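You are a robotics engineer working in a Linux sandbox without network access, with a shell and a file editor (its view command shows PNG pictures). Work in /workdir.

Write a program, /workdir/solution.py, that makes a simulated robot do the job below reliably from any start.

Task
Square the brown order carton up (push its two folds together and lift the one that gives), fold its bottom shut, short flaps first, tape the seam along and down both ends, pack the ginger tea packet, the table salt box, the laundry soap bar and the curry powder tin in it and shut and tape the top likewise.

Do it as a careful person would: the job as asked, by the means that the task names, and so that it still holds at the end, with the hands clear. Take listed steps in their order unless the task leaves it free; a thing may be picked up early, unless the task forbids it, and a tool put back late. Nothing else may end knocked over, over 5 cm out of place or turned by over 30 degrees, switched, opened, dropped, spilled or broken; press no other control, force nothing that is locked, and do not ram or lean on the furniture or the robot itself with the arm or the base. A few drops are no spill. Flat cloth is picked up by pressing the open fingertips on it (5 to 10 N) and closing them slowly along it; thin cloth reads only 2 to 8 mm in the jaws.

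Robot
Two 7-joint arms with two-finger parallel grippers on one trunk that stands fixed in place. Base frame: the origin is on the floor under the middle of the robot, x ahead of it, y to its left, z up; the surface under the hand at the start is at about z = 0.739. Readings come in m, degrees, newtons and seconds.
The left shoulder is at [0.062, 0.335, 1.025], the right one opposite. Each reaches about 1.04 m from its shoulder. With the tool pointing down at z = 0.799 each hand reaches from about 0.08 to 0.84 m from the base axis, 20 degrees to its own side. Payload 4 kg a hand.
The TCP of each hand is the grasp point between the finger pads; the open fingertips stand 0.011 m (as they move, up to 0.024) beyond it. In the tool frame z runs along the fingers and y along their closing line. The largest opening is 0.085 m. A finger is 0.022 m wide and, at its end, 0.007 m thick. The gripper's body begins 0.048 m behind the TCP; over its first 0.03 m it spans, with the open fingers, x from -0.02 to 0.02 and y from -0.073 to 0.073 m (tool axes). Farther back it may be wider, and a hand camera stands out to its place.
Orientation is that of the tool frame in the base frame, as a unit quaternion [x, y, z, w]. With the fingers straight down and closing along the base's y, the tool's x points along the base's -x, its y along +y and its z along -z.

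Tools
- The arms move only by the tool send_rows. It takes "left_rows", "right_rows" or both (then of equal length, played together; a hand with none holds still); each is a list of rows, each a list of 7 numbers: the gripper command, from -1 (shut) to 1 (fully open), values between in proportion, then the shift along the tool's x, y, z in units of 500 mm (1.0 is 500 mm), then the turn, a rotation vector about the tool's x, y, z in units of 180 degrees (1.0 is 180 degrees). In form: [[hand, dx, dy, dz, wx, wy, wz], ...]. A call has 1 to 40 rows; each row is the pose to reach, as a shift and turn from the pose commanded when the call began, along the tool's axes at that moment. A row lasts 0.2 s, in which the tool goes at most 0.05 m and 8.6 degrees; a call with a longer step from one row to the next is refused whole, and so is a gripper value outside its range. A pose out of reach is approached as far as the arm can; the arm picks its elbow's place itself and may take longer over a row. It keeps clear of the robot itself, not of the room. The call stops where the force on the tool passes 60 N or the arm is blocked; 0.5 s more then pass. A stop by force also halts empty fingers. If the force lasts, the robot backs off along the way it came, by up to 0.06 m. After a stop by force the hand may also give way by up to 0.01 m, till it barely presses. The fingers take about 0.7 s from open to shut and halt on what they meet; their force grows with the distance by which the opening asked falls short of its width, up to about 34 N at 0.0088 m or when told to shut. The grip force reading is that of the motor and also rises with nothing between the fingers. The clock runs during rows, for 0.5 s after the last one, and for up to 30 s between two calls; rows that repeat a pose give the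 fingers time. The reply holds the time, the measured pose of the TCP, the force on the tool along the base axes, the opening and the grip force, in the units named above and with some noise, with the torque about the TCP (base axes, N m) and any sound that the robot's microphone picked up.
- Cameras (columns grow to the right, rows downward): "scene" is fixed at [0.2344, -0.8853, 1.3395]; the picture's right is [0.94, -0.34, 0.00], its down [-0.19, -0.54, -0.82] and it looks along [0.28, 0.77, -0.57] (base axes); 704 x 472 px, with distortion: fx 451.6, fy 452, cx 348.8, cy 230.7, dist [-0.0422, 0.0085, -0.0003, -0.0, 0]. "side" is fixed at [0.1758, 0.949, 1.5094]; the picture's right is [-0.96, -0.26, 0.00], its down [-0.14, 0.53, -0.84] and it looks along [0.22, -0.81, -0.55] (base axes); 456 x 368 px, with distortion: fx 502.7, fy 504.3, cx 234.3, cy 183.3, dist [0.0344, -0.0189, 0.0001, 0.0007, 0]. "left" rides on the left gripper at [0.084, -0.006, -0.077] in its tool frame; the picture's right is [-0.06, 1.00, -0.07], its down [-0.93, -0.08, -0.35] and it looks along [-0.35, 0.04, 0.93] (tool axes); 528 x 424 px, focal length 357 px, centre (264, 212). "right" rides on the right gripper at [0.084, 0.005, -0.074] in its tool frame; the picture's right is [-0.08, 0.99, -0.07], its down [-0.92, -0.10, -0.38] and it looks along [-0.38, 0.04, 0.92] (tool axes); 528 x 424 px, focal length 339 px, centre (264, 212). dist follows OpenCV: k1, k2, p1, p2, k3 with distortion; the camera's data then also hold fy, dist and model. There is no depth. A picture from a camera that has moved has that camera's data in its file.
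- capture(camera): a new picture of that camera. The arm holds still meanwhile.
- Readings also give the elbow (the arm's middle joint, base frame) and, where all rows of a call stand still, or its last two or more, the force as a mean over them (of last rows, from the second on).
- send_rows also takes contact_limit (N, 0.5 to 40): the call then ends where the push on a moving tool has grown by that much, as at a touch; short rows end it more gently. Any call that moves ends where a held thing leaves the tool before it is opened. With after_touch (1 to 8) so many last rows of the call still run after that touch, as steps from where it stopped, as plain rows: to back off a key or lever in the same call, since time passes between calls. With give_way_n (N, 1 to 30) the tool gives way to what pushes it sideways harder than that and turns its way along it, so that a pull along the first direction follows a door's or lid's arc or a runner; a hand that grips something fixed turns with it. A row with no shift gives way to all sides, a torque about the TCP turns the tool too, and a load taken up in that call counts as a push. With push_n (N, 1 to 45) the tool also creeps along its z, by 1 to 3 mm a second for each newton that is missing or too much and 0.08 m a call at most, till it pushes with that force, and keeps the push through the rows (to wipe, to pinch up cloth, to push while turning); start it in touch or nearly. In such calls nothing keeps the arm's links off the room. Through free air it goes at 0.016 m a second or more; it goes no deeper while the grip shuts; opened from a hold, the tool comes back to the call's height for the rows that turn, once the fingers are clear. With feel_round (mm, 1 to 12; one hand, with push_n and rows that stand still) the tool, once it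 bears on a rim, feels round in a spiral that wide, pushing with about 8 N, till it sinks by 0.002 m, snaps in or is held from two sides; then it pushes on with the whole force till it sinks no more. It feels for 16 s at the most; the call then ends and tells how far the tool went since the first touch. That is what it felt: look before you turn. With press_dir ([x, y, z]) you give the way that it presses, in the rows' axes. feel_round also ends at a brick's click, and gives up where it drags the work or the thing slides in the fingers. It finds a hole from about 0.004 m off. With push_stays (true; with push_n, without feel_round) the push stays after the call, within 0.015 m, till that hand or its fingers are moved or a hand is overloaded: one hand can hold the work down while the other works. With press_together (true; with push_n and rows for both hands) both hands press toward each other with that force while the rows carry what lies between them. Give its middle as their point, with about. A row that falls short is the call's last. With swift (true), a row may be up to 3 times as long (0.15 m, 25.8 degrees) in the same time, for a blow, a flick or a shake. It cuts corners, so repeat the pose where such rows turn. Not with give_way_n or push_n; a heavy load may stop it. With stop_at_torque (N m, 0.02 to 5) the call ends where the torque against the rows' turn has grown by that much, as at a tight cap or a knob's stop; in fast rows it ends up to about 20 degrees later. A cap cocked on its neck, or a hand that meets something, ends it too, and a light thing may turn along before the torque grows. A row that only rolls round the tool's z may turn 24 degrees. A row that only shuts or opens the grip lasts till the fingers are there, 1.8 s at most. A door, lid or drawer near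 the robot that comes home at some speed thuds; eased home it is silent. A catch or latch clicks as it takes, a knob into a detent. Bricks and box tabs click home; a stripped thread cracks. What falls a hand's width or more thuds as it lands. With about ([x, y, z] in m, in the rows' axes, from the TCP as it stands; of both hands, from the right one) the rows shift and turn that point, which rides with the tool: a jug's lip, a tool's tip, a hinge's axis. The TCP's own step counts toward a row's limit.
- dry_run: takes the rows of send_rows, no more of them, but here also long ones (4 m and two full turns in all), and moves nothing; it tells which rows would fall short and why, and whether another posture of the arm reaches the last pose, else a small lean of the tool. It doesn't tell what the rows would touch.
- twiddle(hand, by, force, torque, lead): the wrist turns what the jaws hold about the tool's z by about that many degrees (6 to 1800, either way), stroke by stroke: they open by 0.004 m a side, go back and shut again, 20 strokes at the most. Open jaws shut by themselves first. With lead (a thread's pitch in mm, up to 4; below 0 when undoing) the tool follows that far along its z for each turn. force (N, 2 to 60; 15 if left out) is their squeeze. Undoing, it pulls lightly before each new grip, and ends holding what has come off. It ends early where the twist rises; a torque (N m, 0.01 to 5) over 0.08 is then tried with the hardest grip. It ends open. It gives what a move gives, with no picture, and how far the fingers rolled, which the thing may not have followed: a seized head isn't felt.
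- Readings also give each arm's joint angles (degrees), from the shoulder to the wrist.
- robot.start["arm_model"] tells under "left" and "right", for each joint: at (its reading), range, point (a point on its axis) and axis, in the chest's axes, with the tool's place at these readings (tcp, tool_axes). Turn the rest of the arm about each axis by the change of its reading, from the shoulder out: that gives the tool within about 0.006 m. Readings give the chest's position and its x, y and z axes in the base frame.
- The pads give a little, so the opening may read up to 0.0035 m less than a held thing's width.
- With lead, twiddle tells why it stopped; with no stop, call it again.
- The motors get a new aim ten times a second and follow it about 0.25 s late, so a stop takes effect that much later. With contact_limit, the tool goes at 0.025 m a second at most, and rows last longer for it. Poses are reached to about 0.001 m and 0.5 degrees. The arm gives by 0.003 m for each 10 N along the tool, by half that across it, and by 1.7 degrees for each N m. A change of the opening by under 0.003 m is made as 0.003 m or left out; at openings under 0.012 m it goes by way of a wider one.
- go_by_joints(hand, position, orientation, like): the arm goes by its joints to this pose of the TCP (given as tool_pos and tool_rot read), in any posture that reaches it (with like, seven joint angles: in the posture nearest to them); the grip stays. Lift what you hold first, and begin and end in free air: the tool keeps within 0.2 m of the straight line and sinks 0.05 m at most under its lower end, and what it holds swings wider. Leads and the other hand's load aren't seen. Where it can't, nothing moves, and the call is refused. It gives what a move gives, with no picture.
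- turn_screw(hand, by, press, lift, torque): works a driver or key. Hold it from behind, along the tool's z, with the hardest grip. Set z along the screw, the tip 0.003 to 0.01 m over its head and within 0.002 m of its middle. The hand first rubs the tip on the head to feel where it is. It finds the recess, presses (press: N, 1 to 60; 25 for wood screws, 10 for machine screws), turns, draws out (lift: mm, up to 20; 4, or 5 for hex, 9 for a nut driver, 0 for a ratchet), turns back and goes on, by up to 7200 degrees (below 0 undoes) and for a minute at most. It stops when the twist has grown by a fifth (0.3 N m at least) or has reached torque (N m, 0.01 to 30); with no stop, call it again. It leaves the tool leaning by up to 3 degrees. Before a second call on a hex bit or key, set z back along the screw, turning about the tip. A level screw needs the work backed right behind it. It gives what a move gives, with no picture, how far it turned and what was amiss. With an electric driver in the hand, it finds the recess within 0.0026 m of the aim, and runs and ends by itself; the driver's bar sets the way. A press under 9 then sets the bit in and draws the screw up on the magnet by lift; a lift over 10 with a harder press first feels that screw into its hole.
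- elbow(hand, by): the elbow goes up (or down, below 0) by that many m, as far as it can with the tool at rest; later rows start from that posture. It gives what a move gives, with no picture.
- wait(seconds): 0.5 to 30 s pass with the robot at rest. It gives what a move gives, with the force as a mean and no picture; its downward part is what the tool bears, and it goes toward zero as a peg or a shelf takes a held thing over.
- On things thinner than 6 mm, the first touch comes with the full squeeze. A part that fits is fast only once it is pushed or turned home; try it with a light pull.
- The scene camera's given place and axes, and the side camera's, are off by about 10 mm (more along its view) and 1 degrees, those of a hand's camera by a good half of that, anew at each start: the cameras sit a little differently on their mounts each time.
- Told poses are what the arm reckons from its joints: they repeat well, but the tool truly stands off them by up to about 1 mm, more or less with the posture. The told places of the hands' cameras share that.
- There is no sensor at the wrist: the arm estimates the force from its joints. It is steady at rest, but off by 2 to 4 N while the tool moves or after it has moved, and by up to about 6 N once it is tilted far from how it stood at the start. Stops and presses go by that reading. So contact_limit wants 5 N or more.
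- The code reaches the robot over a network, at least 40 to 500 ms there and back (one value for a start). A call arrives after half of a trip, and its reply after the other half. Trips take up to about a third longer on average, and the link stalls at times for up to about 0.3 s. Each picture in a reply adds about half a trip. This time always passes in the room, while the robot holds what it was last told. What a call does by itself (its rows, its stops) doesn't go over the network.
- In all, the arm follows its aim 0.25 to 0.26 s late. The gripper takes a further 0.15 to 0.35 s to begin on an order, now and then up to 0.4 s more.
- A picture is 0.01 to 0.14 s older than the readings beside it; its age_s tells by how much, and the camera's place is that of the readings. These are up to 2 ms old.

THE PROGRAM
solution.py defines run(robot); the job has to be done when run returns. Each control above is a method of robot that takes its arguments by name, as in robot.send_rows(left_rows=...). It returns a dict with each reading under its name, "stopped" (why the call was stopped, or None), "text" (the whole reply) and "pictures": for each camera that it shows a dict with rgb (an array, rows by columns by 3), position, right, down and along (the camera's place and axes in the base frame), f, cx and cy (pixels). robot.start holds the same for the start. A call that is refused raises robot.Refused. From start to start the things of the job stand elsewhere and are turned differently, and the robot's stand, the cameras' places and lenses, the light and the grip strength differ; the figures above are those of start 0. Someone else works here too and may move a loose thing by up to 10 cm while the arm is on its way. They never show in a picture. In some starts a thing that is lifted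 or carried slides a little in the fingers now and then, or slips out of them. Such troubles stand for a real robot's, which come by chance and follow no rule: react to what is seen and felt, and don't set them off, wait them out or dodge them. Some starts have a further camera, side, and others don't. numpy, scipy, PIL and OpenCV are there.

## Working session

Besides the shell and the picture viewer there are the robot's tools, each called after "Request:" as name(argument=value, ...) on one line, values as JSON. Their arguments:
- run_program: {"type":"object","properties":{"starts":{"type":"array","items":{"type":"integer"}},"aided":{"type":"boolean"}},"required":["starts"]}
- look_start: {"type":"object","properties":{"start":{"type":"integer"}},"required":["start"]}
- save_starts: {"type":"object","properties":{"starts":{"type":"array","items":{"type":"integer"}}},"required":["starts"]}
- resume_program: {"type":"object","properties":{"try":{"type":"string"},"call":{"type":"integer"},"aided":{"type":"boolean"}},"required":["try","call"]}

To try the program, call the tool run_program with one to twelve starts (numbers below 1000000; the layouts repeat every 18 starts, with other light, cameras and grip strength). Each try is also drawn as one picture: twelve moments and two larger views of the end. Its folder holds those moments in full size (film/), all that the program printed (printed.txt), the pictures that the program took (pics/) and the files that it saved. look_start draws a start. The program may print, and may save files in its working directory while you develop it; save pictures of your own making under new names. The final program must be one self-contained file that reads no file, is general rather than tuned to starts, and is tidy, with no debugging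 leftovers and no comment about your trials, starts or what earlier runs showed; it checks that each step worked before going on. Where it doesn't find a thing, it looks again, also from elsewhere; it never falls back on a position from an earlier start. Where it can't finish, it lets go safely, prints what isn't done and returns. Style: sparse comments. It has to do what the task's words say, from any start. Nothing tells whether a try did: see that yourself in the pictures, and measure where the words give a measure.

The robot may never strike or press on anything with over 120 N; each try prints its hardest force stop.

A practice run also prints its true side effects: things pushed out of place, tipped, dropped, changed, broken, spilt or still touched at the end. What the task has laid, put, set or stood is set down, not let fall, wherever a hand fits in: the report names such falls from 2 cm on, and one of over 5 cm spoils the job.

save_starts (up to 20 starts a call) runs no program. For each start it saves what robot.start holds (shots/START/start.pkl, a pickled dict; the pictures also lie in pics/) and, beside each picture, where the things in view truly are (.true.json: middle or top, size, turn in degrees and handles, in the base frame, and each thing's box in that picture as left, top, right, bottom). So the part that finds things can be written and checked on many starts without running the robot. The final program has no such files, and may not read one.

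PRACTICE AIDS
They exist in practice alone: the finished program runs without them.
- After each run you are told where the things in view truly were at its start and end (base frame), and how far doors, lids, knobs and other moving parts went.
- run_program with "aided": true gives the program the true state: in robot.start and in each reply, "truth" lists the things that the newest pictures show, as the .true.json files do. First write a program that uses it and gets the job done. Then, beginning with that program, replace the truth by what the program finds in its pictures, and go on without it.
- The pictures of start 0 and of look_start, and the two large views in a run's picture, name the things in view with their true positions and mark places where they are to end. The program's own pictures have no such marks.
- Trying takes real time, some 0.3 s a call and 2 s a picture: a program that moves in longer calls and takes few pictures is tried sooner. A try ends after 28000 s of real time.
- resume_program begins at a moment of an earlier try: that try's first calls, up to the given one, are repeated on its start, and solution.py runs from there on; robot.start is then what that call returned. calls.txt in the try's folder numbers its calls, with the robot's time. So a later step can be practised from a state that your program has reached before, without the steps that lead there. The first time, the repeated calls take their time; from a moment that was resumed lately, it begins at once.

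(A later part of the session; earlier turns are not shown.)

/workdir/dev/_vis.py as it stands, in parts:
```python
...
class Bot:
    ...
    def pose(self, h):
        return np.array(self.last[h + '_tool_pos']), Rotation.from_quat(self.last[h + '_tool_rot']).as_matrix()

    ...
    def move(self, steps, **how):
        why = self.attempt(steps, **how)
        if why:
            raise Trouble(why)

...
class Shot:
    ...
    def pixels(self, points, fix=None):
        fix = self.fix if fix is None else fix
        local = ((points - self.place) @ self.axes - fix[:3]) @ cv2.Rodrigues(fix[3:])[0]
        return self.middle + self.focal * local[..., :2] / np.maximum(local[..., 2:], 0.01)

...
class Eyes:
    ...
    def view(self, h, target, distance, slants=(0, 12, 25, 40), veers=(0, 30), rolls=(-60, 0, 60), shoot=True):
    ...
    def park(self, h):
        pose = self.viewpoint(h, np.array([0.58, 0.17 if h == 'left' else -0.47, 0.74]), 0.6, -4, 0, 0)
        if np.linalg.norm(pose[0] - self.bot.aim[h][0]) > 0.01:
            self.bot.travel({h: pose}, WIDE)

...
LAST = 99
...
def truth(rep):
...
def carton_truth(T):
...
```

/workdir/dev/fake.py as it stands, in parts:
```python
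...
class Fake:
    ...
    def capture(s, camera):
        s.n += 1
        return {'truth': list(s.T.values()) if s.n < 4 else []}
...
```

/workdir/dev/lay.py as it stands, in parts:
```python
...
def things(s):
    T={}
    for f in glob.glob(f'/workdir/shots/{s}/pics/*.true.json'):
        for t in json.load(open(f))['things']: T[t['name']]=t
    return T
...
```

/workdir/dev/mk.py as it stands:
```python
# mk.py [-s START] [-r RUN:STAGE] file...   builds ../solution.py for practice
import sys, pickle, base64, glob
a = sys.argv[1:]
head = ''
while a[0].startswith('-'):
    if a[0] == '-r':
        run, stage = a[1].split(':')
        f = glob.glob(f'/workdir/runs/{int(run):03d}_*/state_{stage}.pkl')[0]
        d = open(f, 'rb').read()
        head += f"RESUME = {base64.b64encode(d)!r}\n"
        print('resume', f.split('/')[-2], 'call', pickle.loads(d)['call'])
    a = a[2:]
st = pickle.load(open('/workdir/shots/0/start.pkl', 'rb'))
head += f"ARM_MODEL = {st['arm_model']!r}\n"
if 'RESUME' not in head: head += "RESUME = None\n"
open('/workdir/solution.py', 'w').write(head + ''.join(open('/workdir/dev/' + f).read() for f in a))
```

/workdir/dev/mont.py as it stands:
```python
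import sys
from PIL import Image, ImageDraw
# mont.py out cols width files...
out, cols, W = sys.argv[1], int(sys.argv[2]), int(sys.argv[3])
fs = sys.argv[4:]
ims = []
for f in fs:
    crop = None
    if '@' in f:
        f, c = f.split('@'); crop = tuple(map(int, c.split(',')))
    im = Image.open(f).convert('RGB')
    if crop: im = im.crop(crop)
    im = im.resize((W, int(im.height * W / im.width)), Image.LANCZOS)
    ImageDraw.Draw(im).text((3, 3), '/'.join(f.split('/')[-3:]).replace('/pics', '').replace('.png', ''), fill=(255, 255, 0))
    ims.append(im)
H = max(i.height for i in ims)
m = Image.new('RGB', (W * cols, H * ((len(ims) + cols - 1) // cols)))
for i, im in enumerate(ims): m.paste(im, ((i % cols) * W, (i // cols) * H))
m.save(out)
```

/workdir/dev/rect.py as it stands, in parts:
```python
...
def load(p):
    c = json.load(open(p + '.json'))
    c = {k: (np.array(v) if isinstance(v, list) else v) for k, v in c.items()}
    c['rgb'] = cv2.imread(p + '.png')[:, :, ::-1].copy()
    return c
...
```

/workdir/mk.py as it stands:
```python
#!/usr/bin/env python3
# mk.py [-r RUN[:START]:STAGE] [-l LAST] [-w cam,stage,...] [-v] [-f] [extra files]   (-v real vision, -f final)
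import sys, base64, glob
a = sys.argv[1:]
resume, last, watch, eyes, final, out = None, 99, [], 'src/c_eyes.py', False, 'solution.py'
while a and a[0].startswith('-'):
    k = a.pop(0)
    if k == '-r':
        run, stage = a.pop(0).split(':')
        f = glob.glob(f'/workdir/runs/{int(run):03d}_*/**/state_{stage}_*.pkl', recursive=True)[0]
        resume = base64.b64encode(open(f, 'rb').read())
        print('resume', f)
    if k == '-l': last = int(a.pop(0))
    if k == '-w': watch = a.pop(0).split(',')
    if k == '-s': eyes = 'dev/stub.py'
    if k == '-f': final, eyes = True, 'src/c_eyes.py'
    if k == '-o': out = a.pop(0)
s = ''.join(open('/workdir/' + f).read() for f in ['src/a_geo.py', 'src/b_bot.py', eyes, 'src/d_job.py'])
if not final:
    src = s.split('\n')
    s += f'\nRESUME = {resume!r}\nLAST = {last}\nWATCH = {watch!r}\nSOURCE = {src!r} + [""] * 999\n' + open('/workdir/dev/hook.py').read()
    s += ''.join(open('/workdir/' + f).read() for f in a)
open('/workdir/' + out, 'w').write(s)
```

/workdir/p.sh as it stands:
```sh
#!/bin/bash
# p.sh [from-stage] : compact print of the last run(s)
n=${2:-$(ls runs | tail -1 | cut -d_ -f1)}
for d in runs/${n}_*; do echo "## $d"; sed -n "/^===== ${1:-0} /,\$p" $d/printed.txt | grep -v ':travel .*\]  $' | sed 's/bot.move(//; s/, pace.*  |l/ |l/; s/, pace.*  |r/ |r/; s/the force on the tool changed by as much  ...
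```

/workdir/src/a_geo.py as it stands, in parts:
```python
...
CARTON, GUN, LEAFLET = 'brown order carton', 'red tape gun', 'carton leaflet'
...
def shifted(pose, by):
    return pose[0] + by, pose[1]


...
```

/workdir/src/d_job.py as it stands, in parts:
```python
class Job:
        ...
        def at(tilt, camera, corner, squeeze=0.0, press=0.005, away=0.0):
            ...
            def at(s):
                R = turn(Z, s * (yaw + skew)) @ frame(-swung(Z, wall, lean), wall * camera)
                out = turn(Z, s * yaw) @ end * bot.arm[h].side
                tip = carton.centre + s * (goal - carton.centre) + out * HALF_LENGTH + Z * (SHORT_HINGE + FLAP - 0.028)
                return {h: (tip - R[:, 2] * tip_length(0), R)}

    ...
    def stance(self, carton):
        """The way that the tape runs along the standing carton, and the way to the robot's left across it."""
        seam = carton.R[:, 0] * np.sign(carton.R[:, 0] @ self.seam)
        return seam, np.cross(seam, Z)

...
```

```bash
cd /workdir && ./p.sh 7 | head -60
```

```text
## runs/037_start17
===== 7 turn it upright call 164 cpu 0
   find brown orde err [ 1.2  1.6 -0.1] dy-0.9 corner 89.1 folds [90. 90.  0.  0.] | bbf:90 rbf:90 fbf:90 lbf:90 rw:88 [0.487, -0.181, 0.87] y21.0 t90 moved [-0. 10.] 1 ['s0.56', 'f0.70']
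   best tumble motion [(141, ('left', 0, 40)), (173, ('left', -20, 55)), (181, ('left', -10, 55))]
   best tumble motion [(28, ('right', -50, 25)), (48, ('right', -60, 25)), (96, ('right', -40, 25))]
172 378s tumble:near)   |l F[2 2 1] gap85 g0 |r F[-4  2  1] gap85 g0  
173 shot bbf:90 fbf:90 rbf:90 lbf:90 rw:88 [0.487, -0.181, 0.87] y21.0 t90
174 381s tumble:close |l F[-1 11  3] gap86 g2 d[ 0  5 -1] |r F[ -4 -10   1] gap86 g0 d[ 3 -6 -1]  
175 shot bbf:90 fbf:90 rbf:90 lbf:90 rw:88 [0.487, -0.182, 0.87] y20.0 t90
176 388s tumble:carry |l F[ 0  6 -1] gap85 g2 d[ 2  3 -3] |r F[-4 -5  2] gap86 g0 d[ 1 -3  0]  
177 shot bbf:90 fbf:90 rbf:90 lbf:90 rw:88 [0.462, -0.185, 0.881] y27.0 t90
178 391s tumble:release |l F[-1  0  0] gap85 g0 |r F[-3 -1 -1] gap85 g0  
179 shot bbf:90 fbf:90 lbf:90 rbf:90 rw:88 [0.46, -0.186, 0.852] y89.0 t88
180 393s tumble:leave)   |l F[-1  0  0] gap85 g0 |r F[-3  0  0] gap85 g0  
181 shot fbf:90 bbf:90 lbf:90 rbf:90 rw:88 [0.46, -0.186, 0.852] y89.0 t88
   find brown orde err [-3.4 -0.6 -1.2] dy0.4 corner 90.3 folds [90. 90.  0.  0.] | lbf:90 fbf:90 bbf:90 rw:88 [0.46, -0.186, 0.852] y89.0 t88 moved [-4.  0.] 0 ['s0.79', 'f0.50']
   best tumble motion [(90, ('left', -20, 55)), (175, ('left', -30, 55)), (249, ('left', -10, 55))]
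   best tumble motion [(6859, ('right', -40, 55)), (7857, ('right', -50, 40)), (8505, ('right', -40, 40))]
   !! way cost right 1372
192 433s tumble:near)   |l F[1 0 1] gap85 g0 d[ 0 -2  0] |r F[-2 -1  2] gap85 g0  
193 shot bbf:90 fbf:90 lbf:90 rw:88 [0.46, -0.186, 0.852] y89.0 t88
194 436s tumble:close |l F[ 0 12  2] gap86 g2 d[0 4 0] |r F[ -2 -11   1] gap86 g0 d[ 4 -6  0]  
195 shot bbf:90 fbf:90 lbf:90 rw:88 [0.464, -0.188, 0.852] y91.0 t88
196 442s tumble:carry |l F[-6 14  2] gap86 g2 d[-3  3  1] |r F[  4 -14  -4] gap86 g0 d[ 3 -6  0]  
197 shot bbf:90 fbf:90 lbf:90 rw:88 [0.489, -0.184, 0.815] y-163.0 t89
198 445s tumble:release |l F[ 5 -5  9] gap84 g0 d[ 1 -4  5] |r F[-1 -1 -1] gap85 g0  
199 shot fbf:90 bbf:90 lbf:90 rw:88 [0.489, -0.183, 0.796] y-163.0 t90
200 446s tumble:leave)   |l F[ 1  0 -2] gap85 g0 d[-1 -2  0] |r F[-1 -4 -1] gap85 g0 d[ -4   9 -20]  
201 shot fbf:90 bbf:90 lbf:90 rw:88 [0.489, -0.183, 0.796] y-163.0 t90
===== 8 spread the top flaps call 201 cpu 2
   !! way cost left 100256
   !! way cost right 102158
   find brown orde err [ 0.6  1.2 -1.1] dy-0.5 corner 87.5 folds [90. 90. -2. -2.] | rw:88 bbf:90 fbf:90 rbf:90 [0.489, -0.183, 0.796] y-163.0 t90 moved [4. 1.] 3 ['s0.91', 'f0.64']
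   best spread motion [(3, (20,)), (28, (30,))]
213 506s spread:near)   |l F[0 0 1] gap0 g33 |r F[-1 -1 -1] gap0 g33  
214 shot rw:88 bbf:90 fbf:90 lbf:90 [0.489, -0.183, 0.796] y-163.0 t90
215 511s spread:bend |l F[ 1 -3  5] gap0 g31 d[ 1 -1  3] |r F[0 1 1] gap0 g31 d[ 0 -1  2]  
216 shot btf:-76 ftf:-78 bbf:90 fbf:90 rw:88 rbf:90 [0.485, -0.17, 0.796] y-163.0 t90
217 513s spread:leave)   |l F[2 1 2] gap0 g33 |r F[-1  1 -4] gap0 g32  
218 shot ftf:-42 btf:-41 rw:88 bbf:90 lbf:90 rbf:90 [0.478, -0.15, 0.796] y-163.0 t90
===== 9 pack the goods call 218 cpu 3
   find brown orde err [ 1.2  1.4 -1.1] dy-0.6 corner 87.4 folds [ 90.  90.  -1. -42.] | btf:-41 ftf:-42 rw:88 bbf:90 lbf:90 rbf:90 [0.478, -0.15, 0.796] y-163.0 t90 moved [-10.  33.] 0 ['s0.89', 'f0.69']
   find ginger tea err [-1.3  0.7  0.2] dy-0.9 moved [-2. -2.] 0 ['s0.95', 'f0.84', 'f0.48', 'f0.30']
   best transfer motion [(3, ('right', 0, 0, 106)), (3, ('right', 0, 5, 106)), (12, ('right', 0, 0, -74))]
228 548s transfer:taking |r F[ 0  0 -2] gap66 g0  
229 shot btf:-41 bbf:90 rbf:90 rw:88 lbf:90 fbf:90 [0.478, -0.15, 0.796] y-163.0 t90
230 550s transfer:bot.grip(**{h: width - 0.003})   |r F[ 0  0 -2] gap49 g10  
231 shot btf:-41 bbf:90 rbf:90 rw:88 lbf:90 fbf:90 [0.478, -0.15, 0.796] y-163.0 t90
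232 552s transfer:taking[0] |r F[-1 -1 -1] gap49 g11  
233 shot btf:-41 bbf:90 rw:88 rbf:90 lbf:90 fbf:90 [0.478, -0.15, 0.796] y-163.0 t90
235 560s transfer:raised(putting[1], 0.01),   |r F[ 1 -1 -1] gap49 g11  
236 shot rbf:90 rw:88 bbf:90 fbf:90 lbf:90 btf:-41 ftf:-42 [0.478, -0.15, 0.796] y-163.0 t90
237 562s transfer:putting[1] |r F[ 1 -1 -2] gap49 g10  
238 shot rbf:90 bbf:90 rw:88 fbf:90 lbf:90 btf:-41 ftf:-42 [0.477, -0.15, 0.796] y-163.0 t90
239 564s transfer:bot.grip(**{h: width + 0.007})   |r F[ 1 -1 -1] gap57 g0  
240 shot rbf:90 bbf:90 rw:88 fbf:90 lbf:90 btf:-41 ftf:-42 [0.477, -0.15, 0.796] y-163.0 t90
241 568s transfer:putting[0] |r F[-1 -1 -2] gap57 g0  
242 shot btf:-41 ftf:-42 rw:88 rbf:90 bbf:90 fbf:90 [0.477, -0.151, 0.796] y-163.0 t90
   find table salt err [-2.  -0.3  0.2] dy-0.7 moved [ 1. -8.] 5 ['s0.95', 'f0.97', 'f0.49', 'f0.50']
   best transfer motion [(201, ('left', 180, 10, -74)), (249, ('left', 180, 10, 106)), (265, ('right', 0, 10, 106))]
```

```bash
cd /workdir && cp -r runs/037_start17 keep/ && ./p.sh 9 | grep -v " shot\|transfer:" | head -40; cat > dev/x2.py <<'E'

def inspect(self):
    c = self.things[CARTON]; seam, left = self.stance(c)
    self.eyes.park('left')
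    ims = []
    for sg, sl in ((1, (40, 50)), (-1, (-35, -42))):
        s = self.eyes.view('right', c.centre + seam * 0.1 * sg + Z * 0.03, 0.22, slants=sl, veers=(0, 20))
        g = c.centre + seam * sg * .109 + Z * .0527 + np.arange(0, 100)[:, None, None] * -Z / 1000 + np.arange(-10, 10)[None, :, None] * left / 1000
        print(sg, s.at(s.hue, s.pixels(g))[::5, :].sum(2).mean(1).round(1))
Job.steps = (lambda old: lambda self: old(self)[:LAST] + [('inspect', lambda: inspect(self))])(Job.steps)
E
./mk.py -r 37:12 -l 12 dev/x2.py
```

```text
## runs/037_start17
===== 9 pack the goods call 218 cpu 3
   find brown orde err [ 1.2  1.4 -1.1] dy-0.6 corner 87.4 folds [ 90.  90.  -1. -42.] | btf:-41 ftf:-42 rw:88 bbf:90 lbf:90 rbf:90 [0.478, -0.15, 0.796] y-163.0 t90 moved [-10.  33.] 0 ['s0.89', 'f0.69']
   find ginger tea err [-1.3  0.7  0.2] dy-0.9 moved [-2. -2.] 0 ['s0.95', 'f0.84', 'f0.48', 'f0.30']
   best transfer motion [(3, ('right', 0, 0, 106)), (3, ('right', 0, 5, 106)), (12, ('right', 0, 0, -74))]
   find table salt err [-2.  -0.3  0.2] dy-0.7 moved [ 1. -8.] 5 ['s0.95', 'f0.97', 'f0.49', 'f0.50']
   best transfer motion [(201, ('left', 180, 10, -74)), (249, ('left', 180, 10, 106)), (265, ('right', 0, 10, 106))]
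   find laundry so err [-0.1 -2.7  0.2] dy-1.0 moved [-5. -6.] 0 ['s0.92', 'f0.85', 'f0.49', 'f0.60']
   best transfer motion [(0, ('left', 180, 10, -74)), (3, ('left', 180, 0, -74)), (3, ('left', 180, 5, -74))]
   find curry powd err [-0.4  2.   0.2] dy41.0 moved [-11.   9.] 0 ['s1.00']
   best transfer motion [(0, ('left', 270, 0, -74)), (0, ('left', 270, 5, -74)), (3, ('left', 0, 0, -74))]
===== 10 fold the top shut call 302 cpu 6
   find brown orde err [ 0.7 -0.6 -1.1] dy-0.6 corner 87.1 folds [ 90.  90.  -2. -43.] | btf:-41 ftf:-42 rw:88 bbf:90 fbf:90 lbf:90 [0.48, -0.148, 0.796] y-164.0 t90 moved [2. 0.] 1 ['s0.73', 'f0.65']
   best shut short_motion [(0, (1, 0, 0)), (0, (1, 0, 25)), (0, (1, 8, 0))]
311 694s shut:near)   |l F[2 0 1] gap0 g32 |r F[0 0 0] gap85 g0  
313 699s shut:folding |l F[-2 -2  5] gap0 g31 d[ 0 -1  3] |r F[ 1 -1  3] gap85 g1 d[0 0 2]  
315 702s shut:bot.insist(folding[-1], hold=8)   |l F[-2 -2  8] gap0 g31 d[ 0 -1  4] |r F[-1 -1  1] gap85 g1 d[1 0 2]  
317 704s shut:only('left', gone))   |l F[ 2  0 -1] gap0 g32  
319 706s shut:bot.insist({'right': folding[-1]['   |r F[ 0 -2  4] gap85 g1 d[1 0 2]  
   best shut long_motion [(115, ('left', 45, 1)), (607, ('left', 35, 1)), (2357, ('left', 45, -1))]
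323 717s shut:near)   |l F[2 1 2] gap0 g32  
325 723s shut:folding |l F[-1  7 19] gap0 g30 d[ 1  0 12]  
327 726s shut:{'right': shifted(bot.aim   |r F[-1 -1 -1] gap85 g0  
   best shut long_motion [(0, ('right', 25, 1)), (0, ('right', 25, -1)), (0, ('right', 35, 1))]
331 731s shut:near)   |r F[-2  0  0] gap0 g24  
333 737s shut:folding |r F[-6 -5 22] gap0 g31 d[ 1  0 12]  
335 741s shut:[{'left': shifted(bot.aim   |l F[-2  7 22] gap0 g31 d[ 0  0 13]  
337 744s shut:{'right': shifted(bot.aim   |r F[-4 -1 -2] gap0 g24  
===== 11 tape the top call 338 cpu 8
   find brown orde err [ 1.5 -1.2 -1.1] dy-0.4 corner 88.8 folds [90. 90. 90. 90.] | rtf:90 btf:90 ftf:90 rw:88 ltf:90 rbf:90 bbf:90 fbf:90 lbf:90 [0.48, -0.148, 0.796] y-164.0 t90 moved [3. 0.] 0 ['s0.59', 'f0.63']
   find red tape g at [ 0.645 -0.381  0.773] y-13 moved [1. 0.] 0 ['s0.86', 'f0.89']
344 760s tape:take |r F[ 0  1 -3] gap50 g0  
345 763s tape:bot.grip(right=0)   |r F[ 0  0 -1] gap22 g41  
346 766s tape:raised(take, 0.08) |r F[ 0 -1 -5] gap22 g41  
349 774s tape:only('right', near) |r F[-5  0 -3] gap22 g40  
350 776s tape:only('right', stick), pac   |r F[ 0  1 -2] gap22 g41  rip
351 781s tape:only('right', start), pac   |r F[-4  0  2] gap22 g41 d[-1  0  5]  rip, snap, rip, rip
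352 784s tape:swap |l F[-5  4 26] gap0 g31 d[ 0  0 13] |r F[-3  1  2] gap22 g41 d[-1  0  5]  
353 793s tape:along |l F[-5  4 26] gap0 g30 d[ 0  0 13] |r F[-7 -1  0] gap22 g40 d[-2 -2  2]  rip, rip, rip, rip, rip, rip, rip
354 794s tape:along |l F[-5  3 26] gap0 g31 d[ 0  0 13] |r F[-8 -2 -2] gap22 g41  rip
resume /workdir/runs/037_start17/state_12_361.pkl
```

Request:
resume_program(try="037_start17", call=361, aided=true)

```text
start 17: the program ran to its end; ended at 834 s after 6 calls; force stops 0; side effects: none; picture: runs/038_start17/film.png
truly, at the start (base frame, m): brown order carton middle [0.515, 0.007, 0.746], turned -71.0 degrees; ginger tea packet middle [0.343, 0.229, 0.762], turned 49.0 degrees; brown order carton inside top [0.473, -0.008, 0.822], turned -71.0 degrees; table salt box middle [0.285, 0.405, 0.764], turned -116.0 degrees; laundry soap bar middle [0.591, 0.37, 0.761], turned 117.0 degrees; curry powder tin middle [0.476, 0.312, 0.765], turned -131.0 degrees; brown order carton back bottom flap middle [0.48, -0.164, 0.755], turned to 0.0 degrees (shut 90.0, open 0.0); brown order carton front bottom flap middle [0.431, -0.023, 0.746], turned to 0.0 degrees (shut 90.0, open 0.0); brown order carton left bottom flap middle [0.425, 0.007, 0.752], turned to 0.0 degrees (shut 90.0, open 0.0); brown order carton back wall middle [0.564, -0.135, 0.755], turned to 178.0 degrees (shut 90.0, open 0.0); brown order carton right bottom flap middle [0.494, -0.191, 0.748], turned to -0.0 degrees (shut 90.0, open 0.0); brown order carton left wall middle [0.505, 0.035, 0.752], turned to 2.0 degrees (shut 90.0, open 0.0); brown order carton right wall middle [0.574, -0.164, 0.748], turned to 2.0 degrees (shut 90.0, open 0.0); brown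 order carton back top flap middle [0.648, -0.106, 0.755], turned to 0.0 degrees (shut 90.0, open 0.0); brown order carton left top flap middle [0.585, 0.063, 0.752], turned to 0.0 degrees (shut 90.0, open 0.0); brown order carton front top flap middle [0.599, 0.036, 0.746], turned to 0.0 degrees (shut 90.0, open 0.0)
truly, at the end (base frame, m): brown order carton middle [0.482, -0.151, 0.796], turned -164.0 degrees; ginger tea packet middle [0.421, -0.082, 0.769], turned 105.0 degrees; table salt box middle [0.492, -0.064, 0.771], turned -73.0 degrees; laundry soap bar middle [0.492, -0.061, 0.808], turned 107.0 degrees; curry powder tin middle [0.418, -0.087, 0.808], turned -116.0 degrees; brown order carton left top flap middle [0.524, -0.06, 0.843], turned to 90.0 degrees (shut 90.0, open 0.0); brown order carton left wall middle [0.561, -0.048, 0.796], turned to 88.0 degrees (shut 90.0, open 0.0); brown order carton back top flap middle [0.445, -0.041, 0.847], turned to 90.3 degrees (shut 90.0, open 0.0); brown order carton front top flap middle [0.471, -0.114, 0.847], turned to 90.3 degrees (shut 90.0, open 0.0); brown order carton left bottom flap middle [0.524, -0.06, 0.749], turned to 89.7 degrees (shut 90.0, open 0.0); brown order carton back wall middle [0.434, -0.004, 0.796], turned to 92.0 degrees (shut 90.0, open 0.0); brown order carton right top flap middle [0.392, -0.095, 0.843], turned to 90.0 degrees (shut 90.0, open 0.0); brown order carton back bottom flap middle [0.445, -0.041, 0.746], turned to 90.0 degrees (shut 90.0, open 0.0); brown order carton front bottom flap middle [0.471, -0.114, 0.746], turned to 90.0 degrees (shut 90.0, open 0.0); brown order carton right bottom flap middle [0.392, -0.095, 0.749], turned to 89.7 degrees (shut 90.0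, open 0.0); brown order carton right wall middle [0.355, -0.107, 0.796], turned to 88.0 degrees (shut 90.0, open 0.0)
truly, parts that move: brown order carton back bottom flap turns from 90 (shut) to 0 (open) degrees: 0 at the start, 0 to 90.3 on the way, 90 at the end; brown order carton front bottom flap turns from 90 (shut) to 0 (open) degrees: 0 at the start, 0 to 90.3 on the way, 90 at the end; brown order carton left bottom flap turns from 90 (shut) to 0 (open) degrees: 0 at the start, 0 to 90 on the way, 89.7 at the end; brown order carton back wall turns from 90 (shut) to 0 (open) degrees: 178 at the start, 92 to 178 on the way, 92 at the end; brown order carton right bottom flap turns from 90 (shut) to 0 (open) degrees: -0 at the start, -0 to 90 on the way, 89.7 at the end; brown order carton left wall turns from 90 (shut) to 0 (open) degrees: 2 at the start, 2 to 88 on the way, 88 at the end; brown order carton right wall turns from 90 (shut) to 0 (open) degrees: 2 at the start, 2 to 88 on the way, 88 at the end; brown order carton back top flap turns from 90 (shut) to 0 (open) degrees: 0 at the start, -77.4 to 90.5 on the way, 90.3 at the end
===== 12 inspect call 361 cpu 1
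362 817s send:travel   |l F[ 1  0 -1] gap85 g0 q[ 47  22  59  56 -28  90  20]  
363 824s send:travel   |r F[-5  0 -2] gap85 g0 q[ -20   30   12  141  -68   63 -149]  
1 [1.  1.3 1.3 1.3 1.2 1.2 1.2 1.2 1.2 1.1 1.1 1.  1.  0.9 0.9 0.9 0.8 0.8 0.8 0.7]
365 833s send:travel   |r F[ 0  0 -1] gap85 g0 q[ 25  61 -27  29  23 106 -13]  
-1 [1.  0.9 0.8 0.9 0.9 0.8 0.9 0.8 0.8 0.8 0.8 0.8 0.9 0.9 0.9 0.8 0.8 0.8 0.7 0.7]
===== 13 end call 366 cpu 1
367 shot ltf:90 btf:90 ftf:90 lbf:90 rtf:90 bbf:90 fbf:90 rbf:90 rw:88 [0.482, -0.151, 0.796] y-164.0 t90
```

```bash
cd /workdir && python3 dev/mont.py v/a.png 3 520 $(ls runs/038_start17/pics/*right.png | tail -2) $(ls keep/037_start17/pics/*right.png | tail -3 | head -1)
```

```text
(no output)
```

View /workdir/v/a.png

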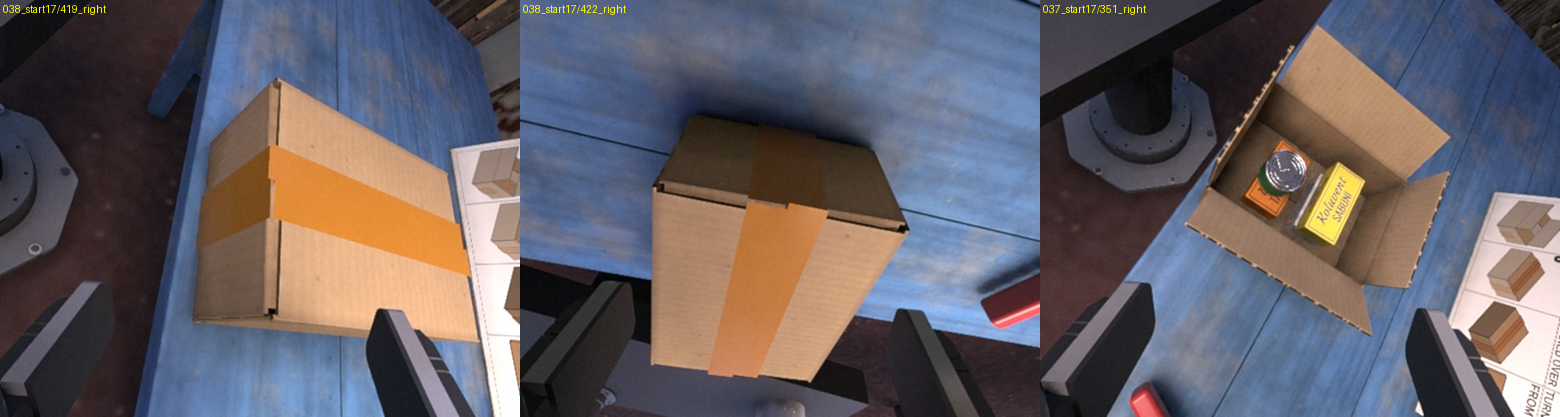

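```bash
cd /workdir && cat > dev/x2.py <<'E'

def inspect(self):
    L = self.things[LEAFLET]
    self.eyes.view('right', L.centre + L.R @ [0, -0.1, 0.0], 0.25, slants=(45, 55), veers=(-20, 0), rolls=(0,))
    c = self.things[CARTON]; seam, left = self.stance(c)
    self.eyes.view('right', c.centre - seam * 0.11 + Z * 0.0, 0.19, slants=(-35, -42), veers=(-20, 0, 20))
Job.steps = (lambda old: lambda self: old(self)[:LAST] + [('inspect', lambda: inspect(self))])(Job.steps)
E
./mk.py -r 37:12 -l 12 dev/x2.py
```

```text
resume /workdir/runs/037_start17/state_12_361.pkl
```

Request:
resume_program(try="037_start17", call=361, aided=true)

```text
start 17: the program ran to its end; ended at 826 s after 6 calls; force stops 0; side effects: none; picture: runs/039_start17/film.png
truly, at the start (base frame, m): brown order carton middle [0.515, 0.007, 0.746], turned -71.0 degrees; ginger tea packet middle [0.343, 0.229, 0.762], turned 49.0 degrees; brown order carton inside top [0.473, -0.008, 0.822], turned -71.0 degrees; table salt box middle [0.285, 0.405, 0.764], turned -116.0 degrees; laundry soap bar middle [0.591, 0.37, 0.761], turned 117.0 degrees; curry powder tin middle [0.476, 0.312, 0.765], turned -131.0 degrees; brown order carton back bottom flap middle [0.48, -0.164, 0.755], turned to 0.0 degrees (shut 90.0, open 0.0); brown order carton front bottom flap middle [0.431, -0.023, 0.746], turned to 0.0 degrees (shut 90.0, open 0.0); brown order carton left bottom flap middle [0.425, 0.007, 0.752], turned to 0.0 degrees (shut 90.0, open 0.0); brown order carton back wall middle [0.564, -0.135, 0.755], turned to 178.0 degrees (shut 90.0, open 0.0); brown order carton right bottom flap middle [0.494, -0.191, 0.748], turned to -0.0 degrees (shut 90.0, open 0.0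); brown order carton left wall middle [0.505, 0.035, 0.752], turned to 2.0 degrees (shut 90.0, open 0.0); brown order carton right wall middle [0.574, -0.164, 0.748], turned to 2.0 degrees (shut 90.0, open 0.0); brown order carton back top flap middle [0.648, -0.106, 0.755], turned to 0.0 degrees (shut 90.0, open 0.0); brown order carton left top flap middle [0.585, 0.063, 0.752], turned to 0.0 degrees (shut 90.0, open 0.0); brown order carton front top flap middle [0.599, 0.036, 0.746], turned to 0.0 degrees (shut 90.0, open 0.0)
truly, at the end (base frame, m): brown order carton middle [0.482, -0.151, 0.796], turned -164.0 degrees; brown order carton left top flap middle [0.524, -0.06, 0.843], turned to 90.0 degrees (shut 90.0, open 0.0); brown order carton left wall middle [0.561, -0.048, 0.796], turned to 88.0 degrees (shut 90.0, open 0.0); brown order carton back top flap middle [0.445, -0.041, 0.847], turned to 90.3 degrees (shut 90.0, open 0.0); brown order carton front top flap middle [0.471, -0.114, 0.847], turned to 90.3 degrees (shut 90.0, open 0.0); brown order carton back wall middle [0.434, -0.004, 0.796], turned to 92.0 degrees (shut 90.0, open 0.0); brown order carton right top flap middle [0.392, -0.095, 0.843], turned to 90.0 degrees (shut 90.0, open 0.0); brown order carton back bottom flap middle [0.445, -0.041, 0.746], turned to 90.0 degrees (shut 90.0, open 0.0); brown order carton right wall middle [0.355, -0.107, 0.796], turned to 88.0 degrees (shut 90.0, open 0.0); carton leaflet middle [0.862, 0.078, 0.877], turned -76.0 degrees; red tape gun middle [0.644, -0.381, 0.773], turned -13.0 degrees
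truly, parts that move: brown order carton back bottom flap turns from 90 (shut) to 0 (open) degrees: 0 at the start, 0 to 90 on the way, 90 at the end; brown order carton front bottom flap turns from 90 (shut) to 0 (open) degrees: 0 at the start, 0 to 0 on the way, 0 at the end; brown order carton left bottom flap turns from 90 (shut) to 0 (open) degrees: 0 at the start, 0 to 0 on the way, 0 at the end; brown order carton back wall turns from 90 (shut) to 0 (open) degrees: 178 at the start, 92 to 178 on the way, 92 at the end; brown order carton right bottom flap turns from 90 (shut) to 0 (open) degrees: -0 at the start, -0 to -0 on the way, -0 at the end; brown order carton left wall turns from 90 (shut) to 0 (open) degrees: 2 at the start, 2 to 88 on the way, 88 at the end; brown order carton right wall turns from 90 (shut) to 0 (open) degrees: 2 at the start, 2 to 88 on the way, 88 at the end; brown order carton back top flap turns from 90 (shut) to 0 (open) degrees: 0 at the start, 0 to 90.3 on the way, 90.3 at the end
===== 12 inspect call 361 cpu 0
362 817s send:travel   |r F[-3 -1 -1] gap85 g0 q[  13   39  -14  116  169   42 -170]  
363 818s send:travel   |r F[-4  0 -1] gap85 g0 q[  12   39  -16  115  168   41 -168]  
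365 826s send:travel   |r F[ 0 -1  0] gap85 g0 q[ 17  63 -39  40  29  97 -37]  
===== 13 end call 366 cpu 1
367 shot ltf:90 btf:90 ftf:90 rtf:90 bbf:90 rw:88 [0.482, -0.151, 0.796] y-164.0 t90
```

```bash
cd /workdir && python3 - <<'E'
import cv2,glob,numpy as np
a,b=[cv2.imread(f) for f in sorted(glob.glob('runs/039_start17/pics/*right.png'))[-2:]]
b=np.clip((b/255.)**0.8*500,0,255).astype(np.uint8)
cv2.imwrite('v/a.png',cv2.resize(np.hstack([a,b]),None,fx=1.4,fy=1.4,interpolation=cv2.INTER_CUBIC))
E
```

```text
(no output)
```

View /workdir/v/a.png

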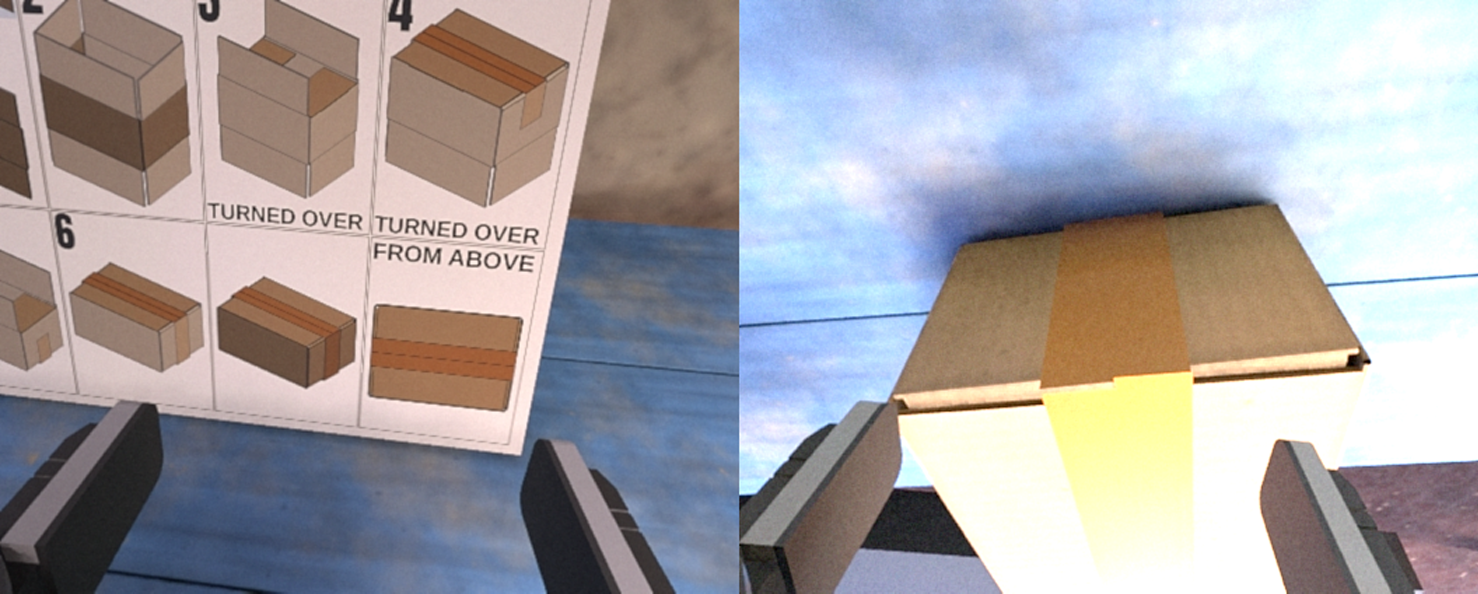

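```bash
cd /workdir && cat > dev/x2.py <<'E'

def tape(self):
    bot = self.bot
    carton = carton_truth(truth(bot.robot.capture(camera='scene')))
    bot.robot = bot.robot.robot
    bot.last = bot.robot.start
    bot.aim['right'] = p0 = bot.pose('right'); bot.jaw['right'] = 0; bot.load['right'] = [1]
    seam, left = self.stance(carton)
    def go(out, depth):
        bot.heard = ''
        bot.move({'right': shifted(p0, seam * (0.031 - out) + Z * (0.066 - depth / 1000))}, pace=0.005, hold=1)
        return f' {depth}:{bot.heard}' if bot.heard else ''
    for d0 in (44, 48, 52, 56, 60, 66):
        go(0.03, d0)
        s = ''.join(go(0, d) for d in range(d0, 7, -4))
        s += ' off' + ''.join(go(o, 8) + '.' for o in (0.02, 0.04, 0.06, 0.08, 0.1, 0.12))
        print('up from', d0, s)
    go(0.03, 8)
    print('down', ''.join(go(0, d) for d in range(8, 75, 3)))
Job.tape = tape
E
./mk.py -r 37:11 -l 11 dev/x2.py
```

```text
resume /workdir/runs/037_start17/state_11_338.pkl
```

Request:
resume_program(try="037_start17", call=349, aided=true)

```text
start 17: the program ran to its end; ended at 771 s after 2 calls; force stops 0; side effects: order carton back top is still touched; order carton front top is still touched; order tape gun is still touched; picture: runs/040_start17/film.png
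truly, at the start (base frame, m): brown order carton middle [0.515, 0.007, 0.746], turned -71.0 degrees; ginger tea packet middle [0.343, 0.229, 0.762], turned 49.0 degrees; brown order carton inside top [0.473, -0.008, 0.822], turned -71.0 degrees; table salt box middle [0.285, 0.405, 0.764], turned -116.0 degrees; laundry soap bar middle [0.591, 0.37, 0.761], turned 117.0 degrees; curry powder tin middle [0.476, 0.312, 0.765], turned -131.0 degrees; brown order carton back bottom flap middle [0.48, -0.164, 0.755], turned to 0.0 degrees (shut 90.0, open 0.0); brown order carton front bottom flap middle [0.431, -0.023, 0.746], turned to 0.0 degrees (shut 90.0, open 0.0); brown order carton left bottom flap middle [0.425, 0.007, 0.752], turned to 0.0 degrees (shut 90.0, open 0.0); brown order carton back wall middle [0.564, -0.135, 0.755], turned to 178.0 degrees (shut 90.0, open 0.0); brown order carton right bottom flap middle [0.494, -0.191, 0.748], turned to -0.0 degrees (shut 90.0, open 0.0); brown order carton left wall middle [0.505, 0.035, 0.752], turned to 2.0 degrees (shut 90.0, open 0.0); brown order carton right wall middle [0.574, -0.164, 0.748], turned to 2.0 degrees (shut 90.0, open 0.0); brown order carton back top flap middle [0.648, -0.106, 0.755], turned to 0.0 degrees (shut 90.0, open 0.0); brown order carton left top flap middle [0.585, 0.063, 0.752], turned to 0.0 degrees (shut 90.0, open 0.0); brown order carton front top flap middle [0.599, 0.036, 0.746], turned to 0.0 degrees (shut 90.0, open 0.0)
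truly, at the end (base frame, m): brown order carton middle [0.482, -0.151, 0.796], turned -164.0 degrees; ginger tea packet middle [0.421, -0.083, 0.769], turned 105.0 degrees; table salt box middle [0.492, -0.064, 0.771], turned -73.0 degrees; laundry soap bar middle [0.492, -0.062, 0.808], turned 107.0 degrees; curry powder tin middle [0.418, -0.088, 0.808], turned -116.0 degrees; brown order carton right top flap middle [0.392, -0.096, 0.843], turned to 90.0 degrees (shut 90.0, open 0.0); brown order carton back top flap middle [0.445, -0.042, 0.847], turned to 90.3 degrees (shut 90.0, open 0.0); red tape gun middle [0.632, -0.026, 0.927], turned 17.0 degrees; brown order carton front top flap middle [0.471, -0.114, 0.848], turned to 88.3 degrees (shut 90.0, open 0.0); brown order carton right wall middle [0.355, -0.107, 0.796], turned to 88.0 degrees (shut 90.0, open 0.0); brown order carton back wall middle [0.435, -0.005, 0.796], turned to 92.0 degrees (shut 90.0, open 0.0); brown order carton left top flap middle [0.524, -0.06, 0.843], turned to 90.0 degrees (shut 90.0, open 0.0); brown order carton right bottom flap middle [0.392, -0.096, 0.749], turned to 89.7 degrees (shut 90.0, open 0.0); brown order carton back bottom flap middle [0.445, -0.042, 0.746], turned to 90.0 degrees (shut 90.0, open 0.0); brown order carton front bottom flap middle [0.471, -0.114, 0.746], turned to 90.0 degrees (shut 90.0, open 0.0); brown order carton left bottom flap middle [0.524, -0.06, 0.749], turned to 89.7 degrees (shut 90.0, open 0.0)
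truly, parts that move: brown order carton back bottom flap turns from 90 (shut) to 0 (open) degrees: 0 at the start, 0 to 90.3 on the way, 90 at the end; brown order carton front bottom flap turns from 90 (shut) to 0 (open) degrees: 0 at the start, 0 to 90.3 on the way, 90 at the end; brown order carton left bottom flap turns from 90 (shut) to 0 (open) degrees: 0 at the start, 0 to 90 on the way, 89.7 at the end; brown order carton back wall turns from 90 (shut) to 0 (open) degrees: 178 at the start, 92 to 178 on the way, 92 at the end; brown order carton right bottom flap turns from 90 (shut) to 0 (open) degrees: -0 at the start, -0 to 90 on the way, 89.7 at the end; brown order carton left wall turns from 90 (shut) to 0 (open) degrees: 2 at the start, 2 to 88 on the way, 88 at the end; brown order carton right wall turns from 90 (shut) to 0 (open) degrees: 2 at the start, 2 to 88 on the way, 88 at the end; brown order carton back top flap turns from 90 (shut) to 0 (open) degrees: 0 at the start, -77.4 to 90.5 on the way, 90.3 at the end
===== 11 tape the top call 338 cpu 1
339 shot rtf:90 btf:90 ftf:88 rw:88 ltf:90 rbf:90 bbf:90 fbf:90 lbf:90 [0.482, -0.151, 0.796] y-164.0 t90
   no carton truth ['right top flap', 'back top flap', 'front top flap', 'right wall', 'back wall', 'left top flap', 'right bottom flap', 'back bottom flap', 'front bottom flap', 'left bottom flap']
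Traceback (most recent call last):
  File "solution.py", line 1217, in run
    step()
    ~~~~^^
  File "solution.py", line 1288, in tape
    seam, left = self.stance(carton)
                 ~~~~~~~~~~~^^^^^^^^
  File "solution.py", line 927, in stance
    seam = carton.R[:, 0] * np.sign(carton.R[:, 0] @ self.seam)
           ^^^^^^^^
AttributeError: 'NoneType' object has no attribute 'R'

340 shot rtf:90 btf:90 ftf:88 rw:88 ltf:90 rbf:90 bbf:90 fbf:90 lbf:90 [0.482, -0.151, 0.796] y-164.0 t90
```

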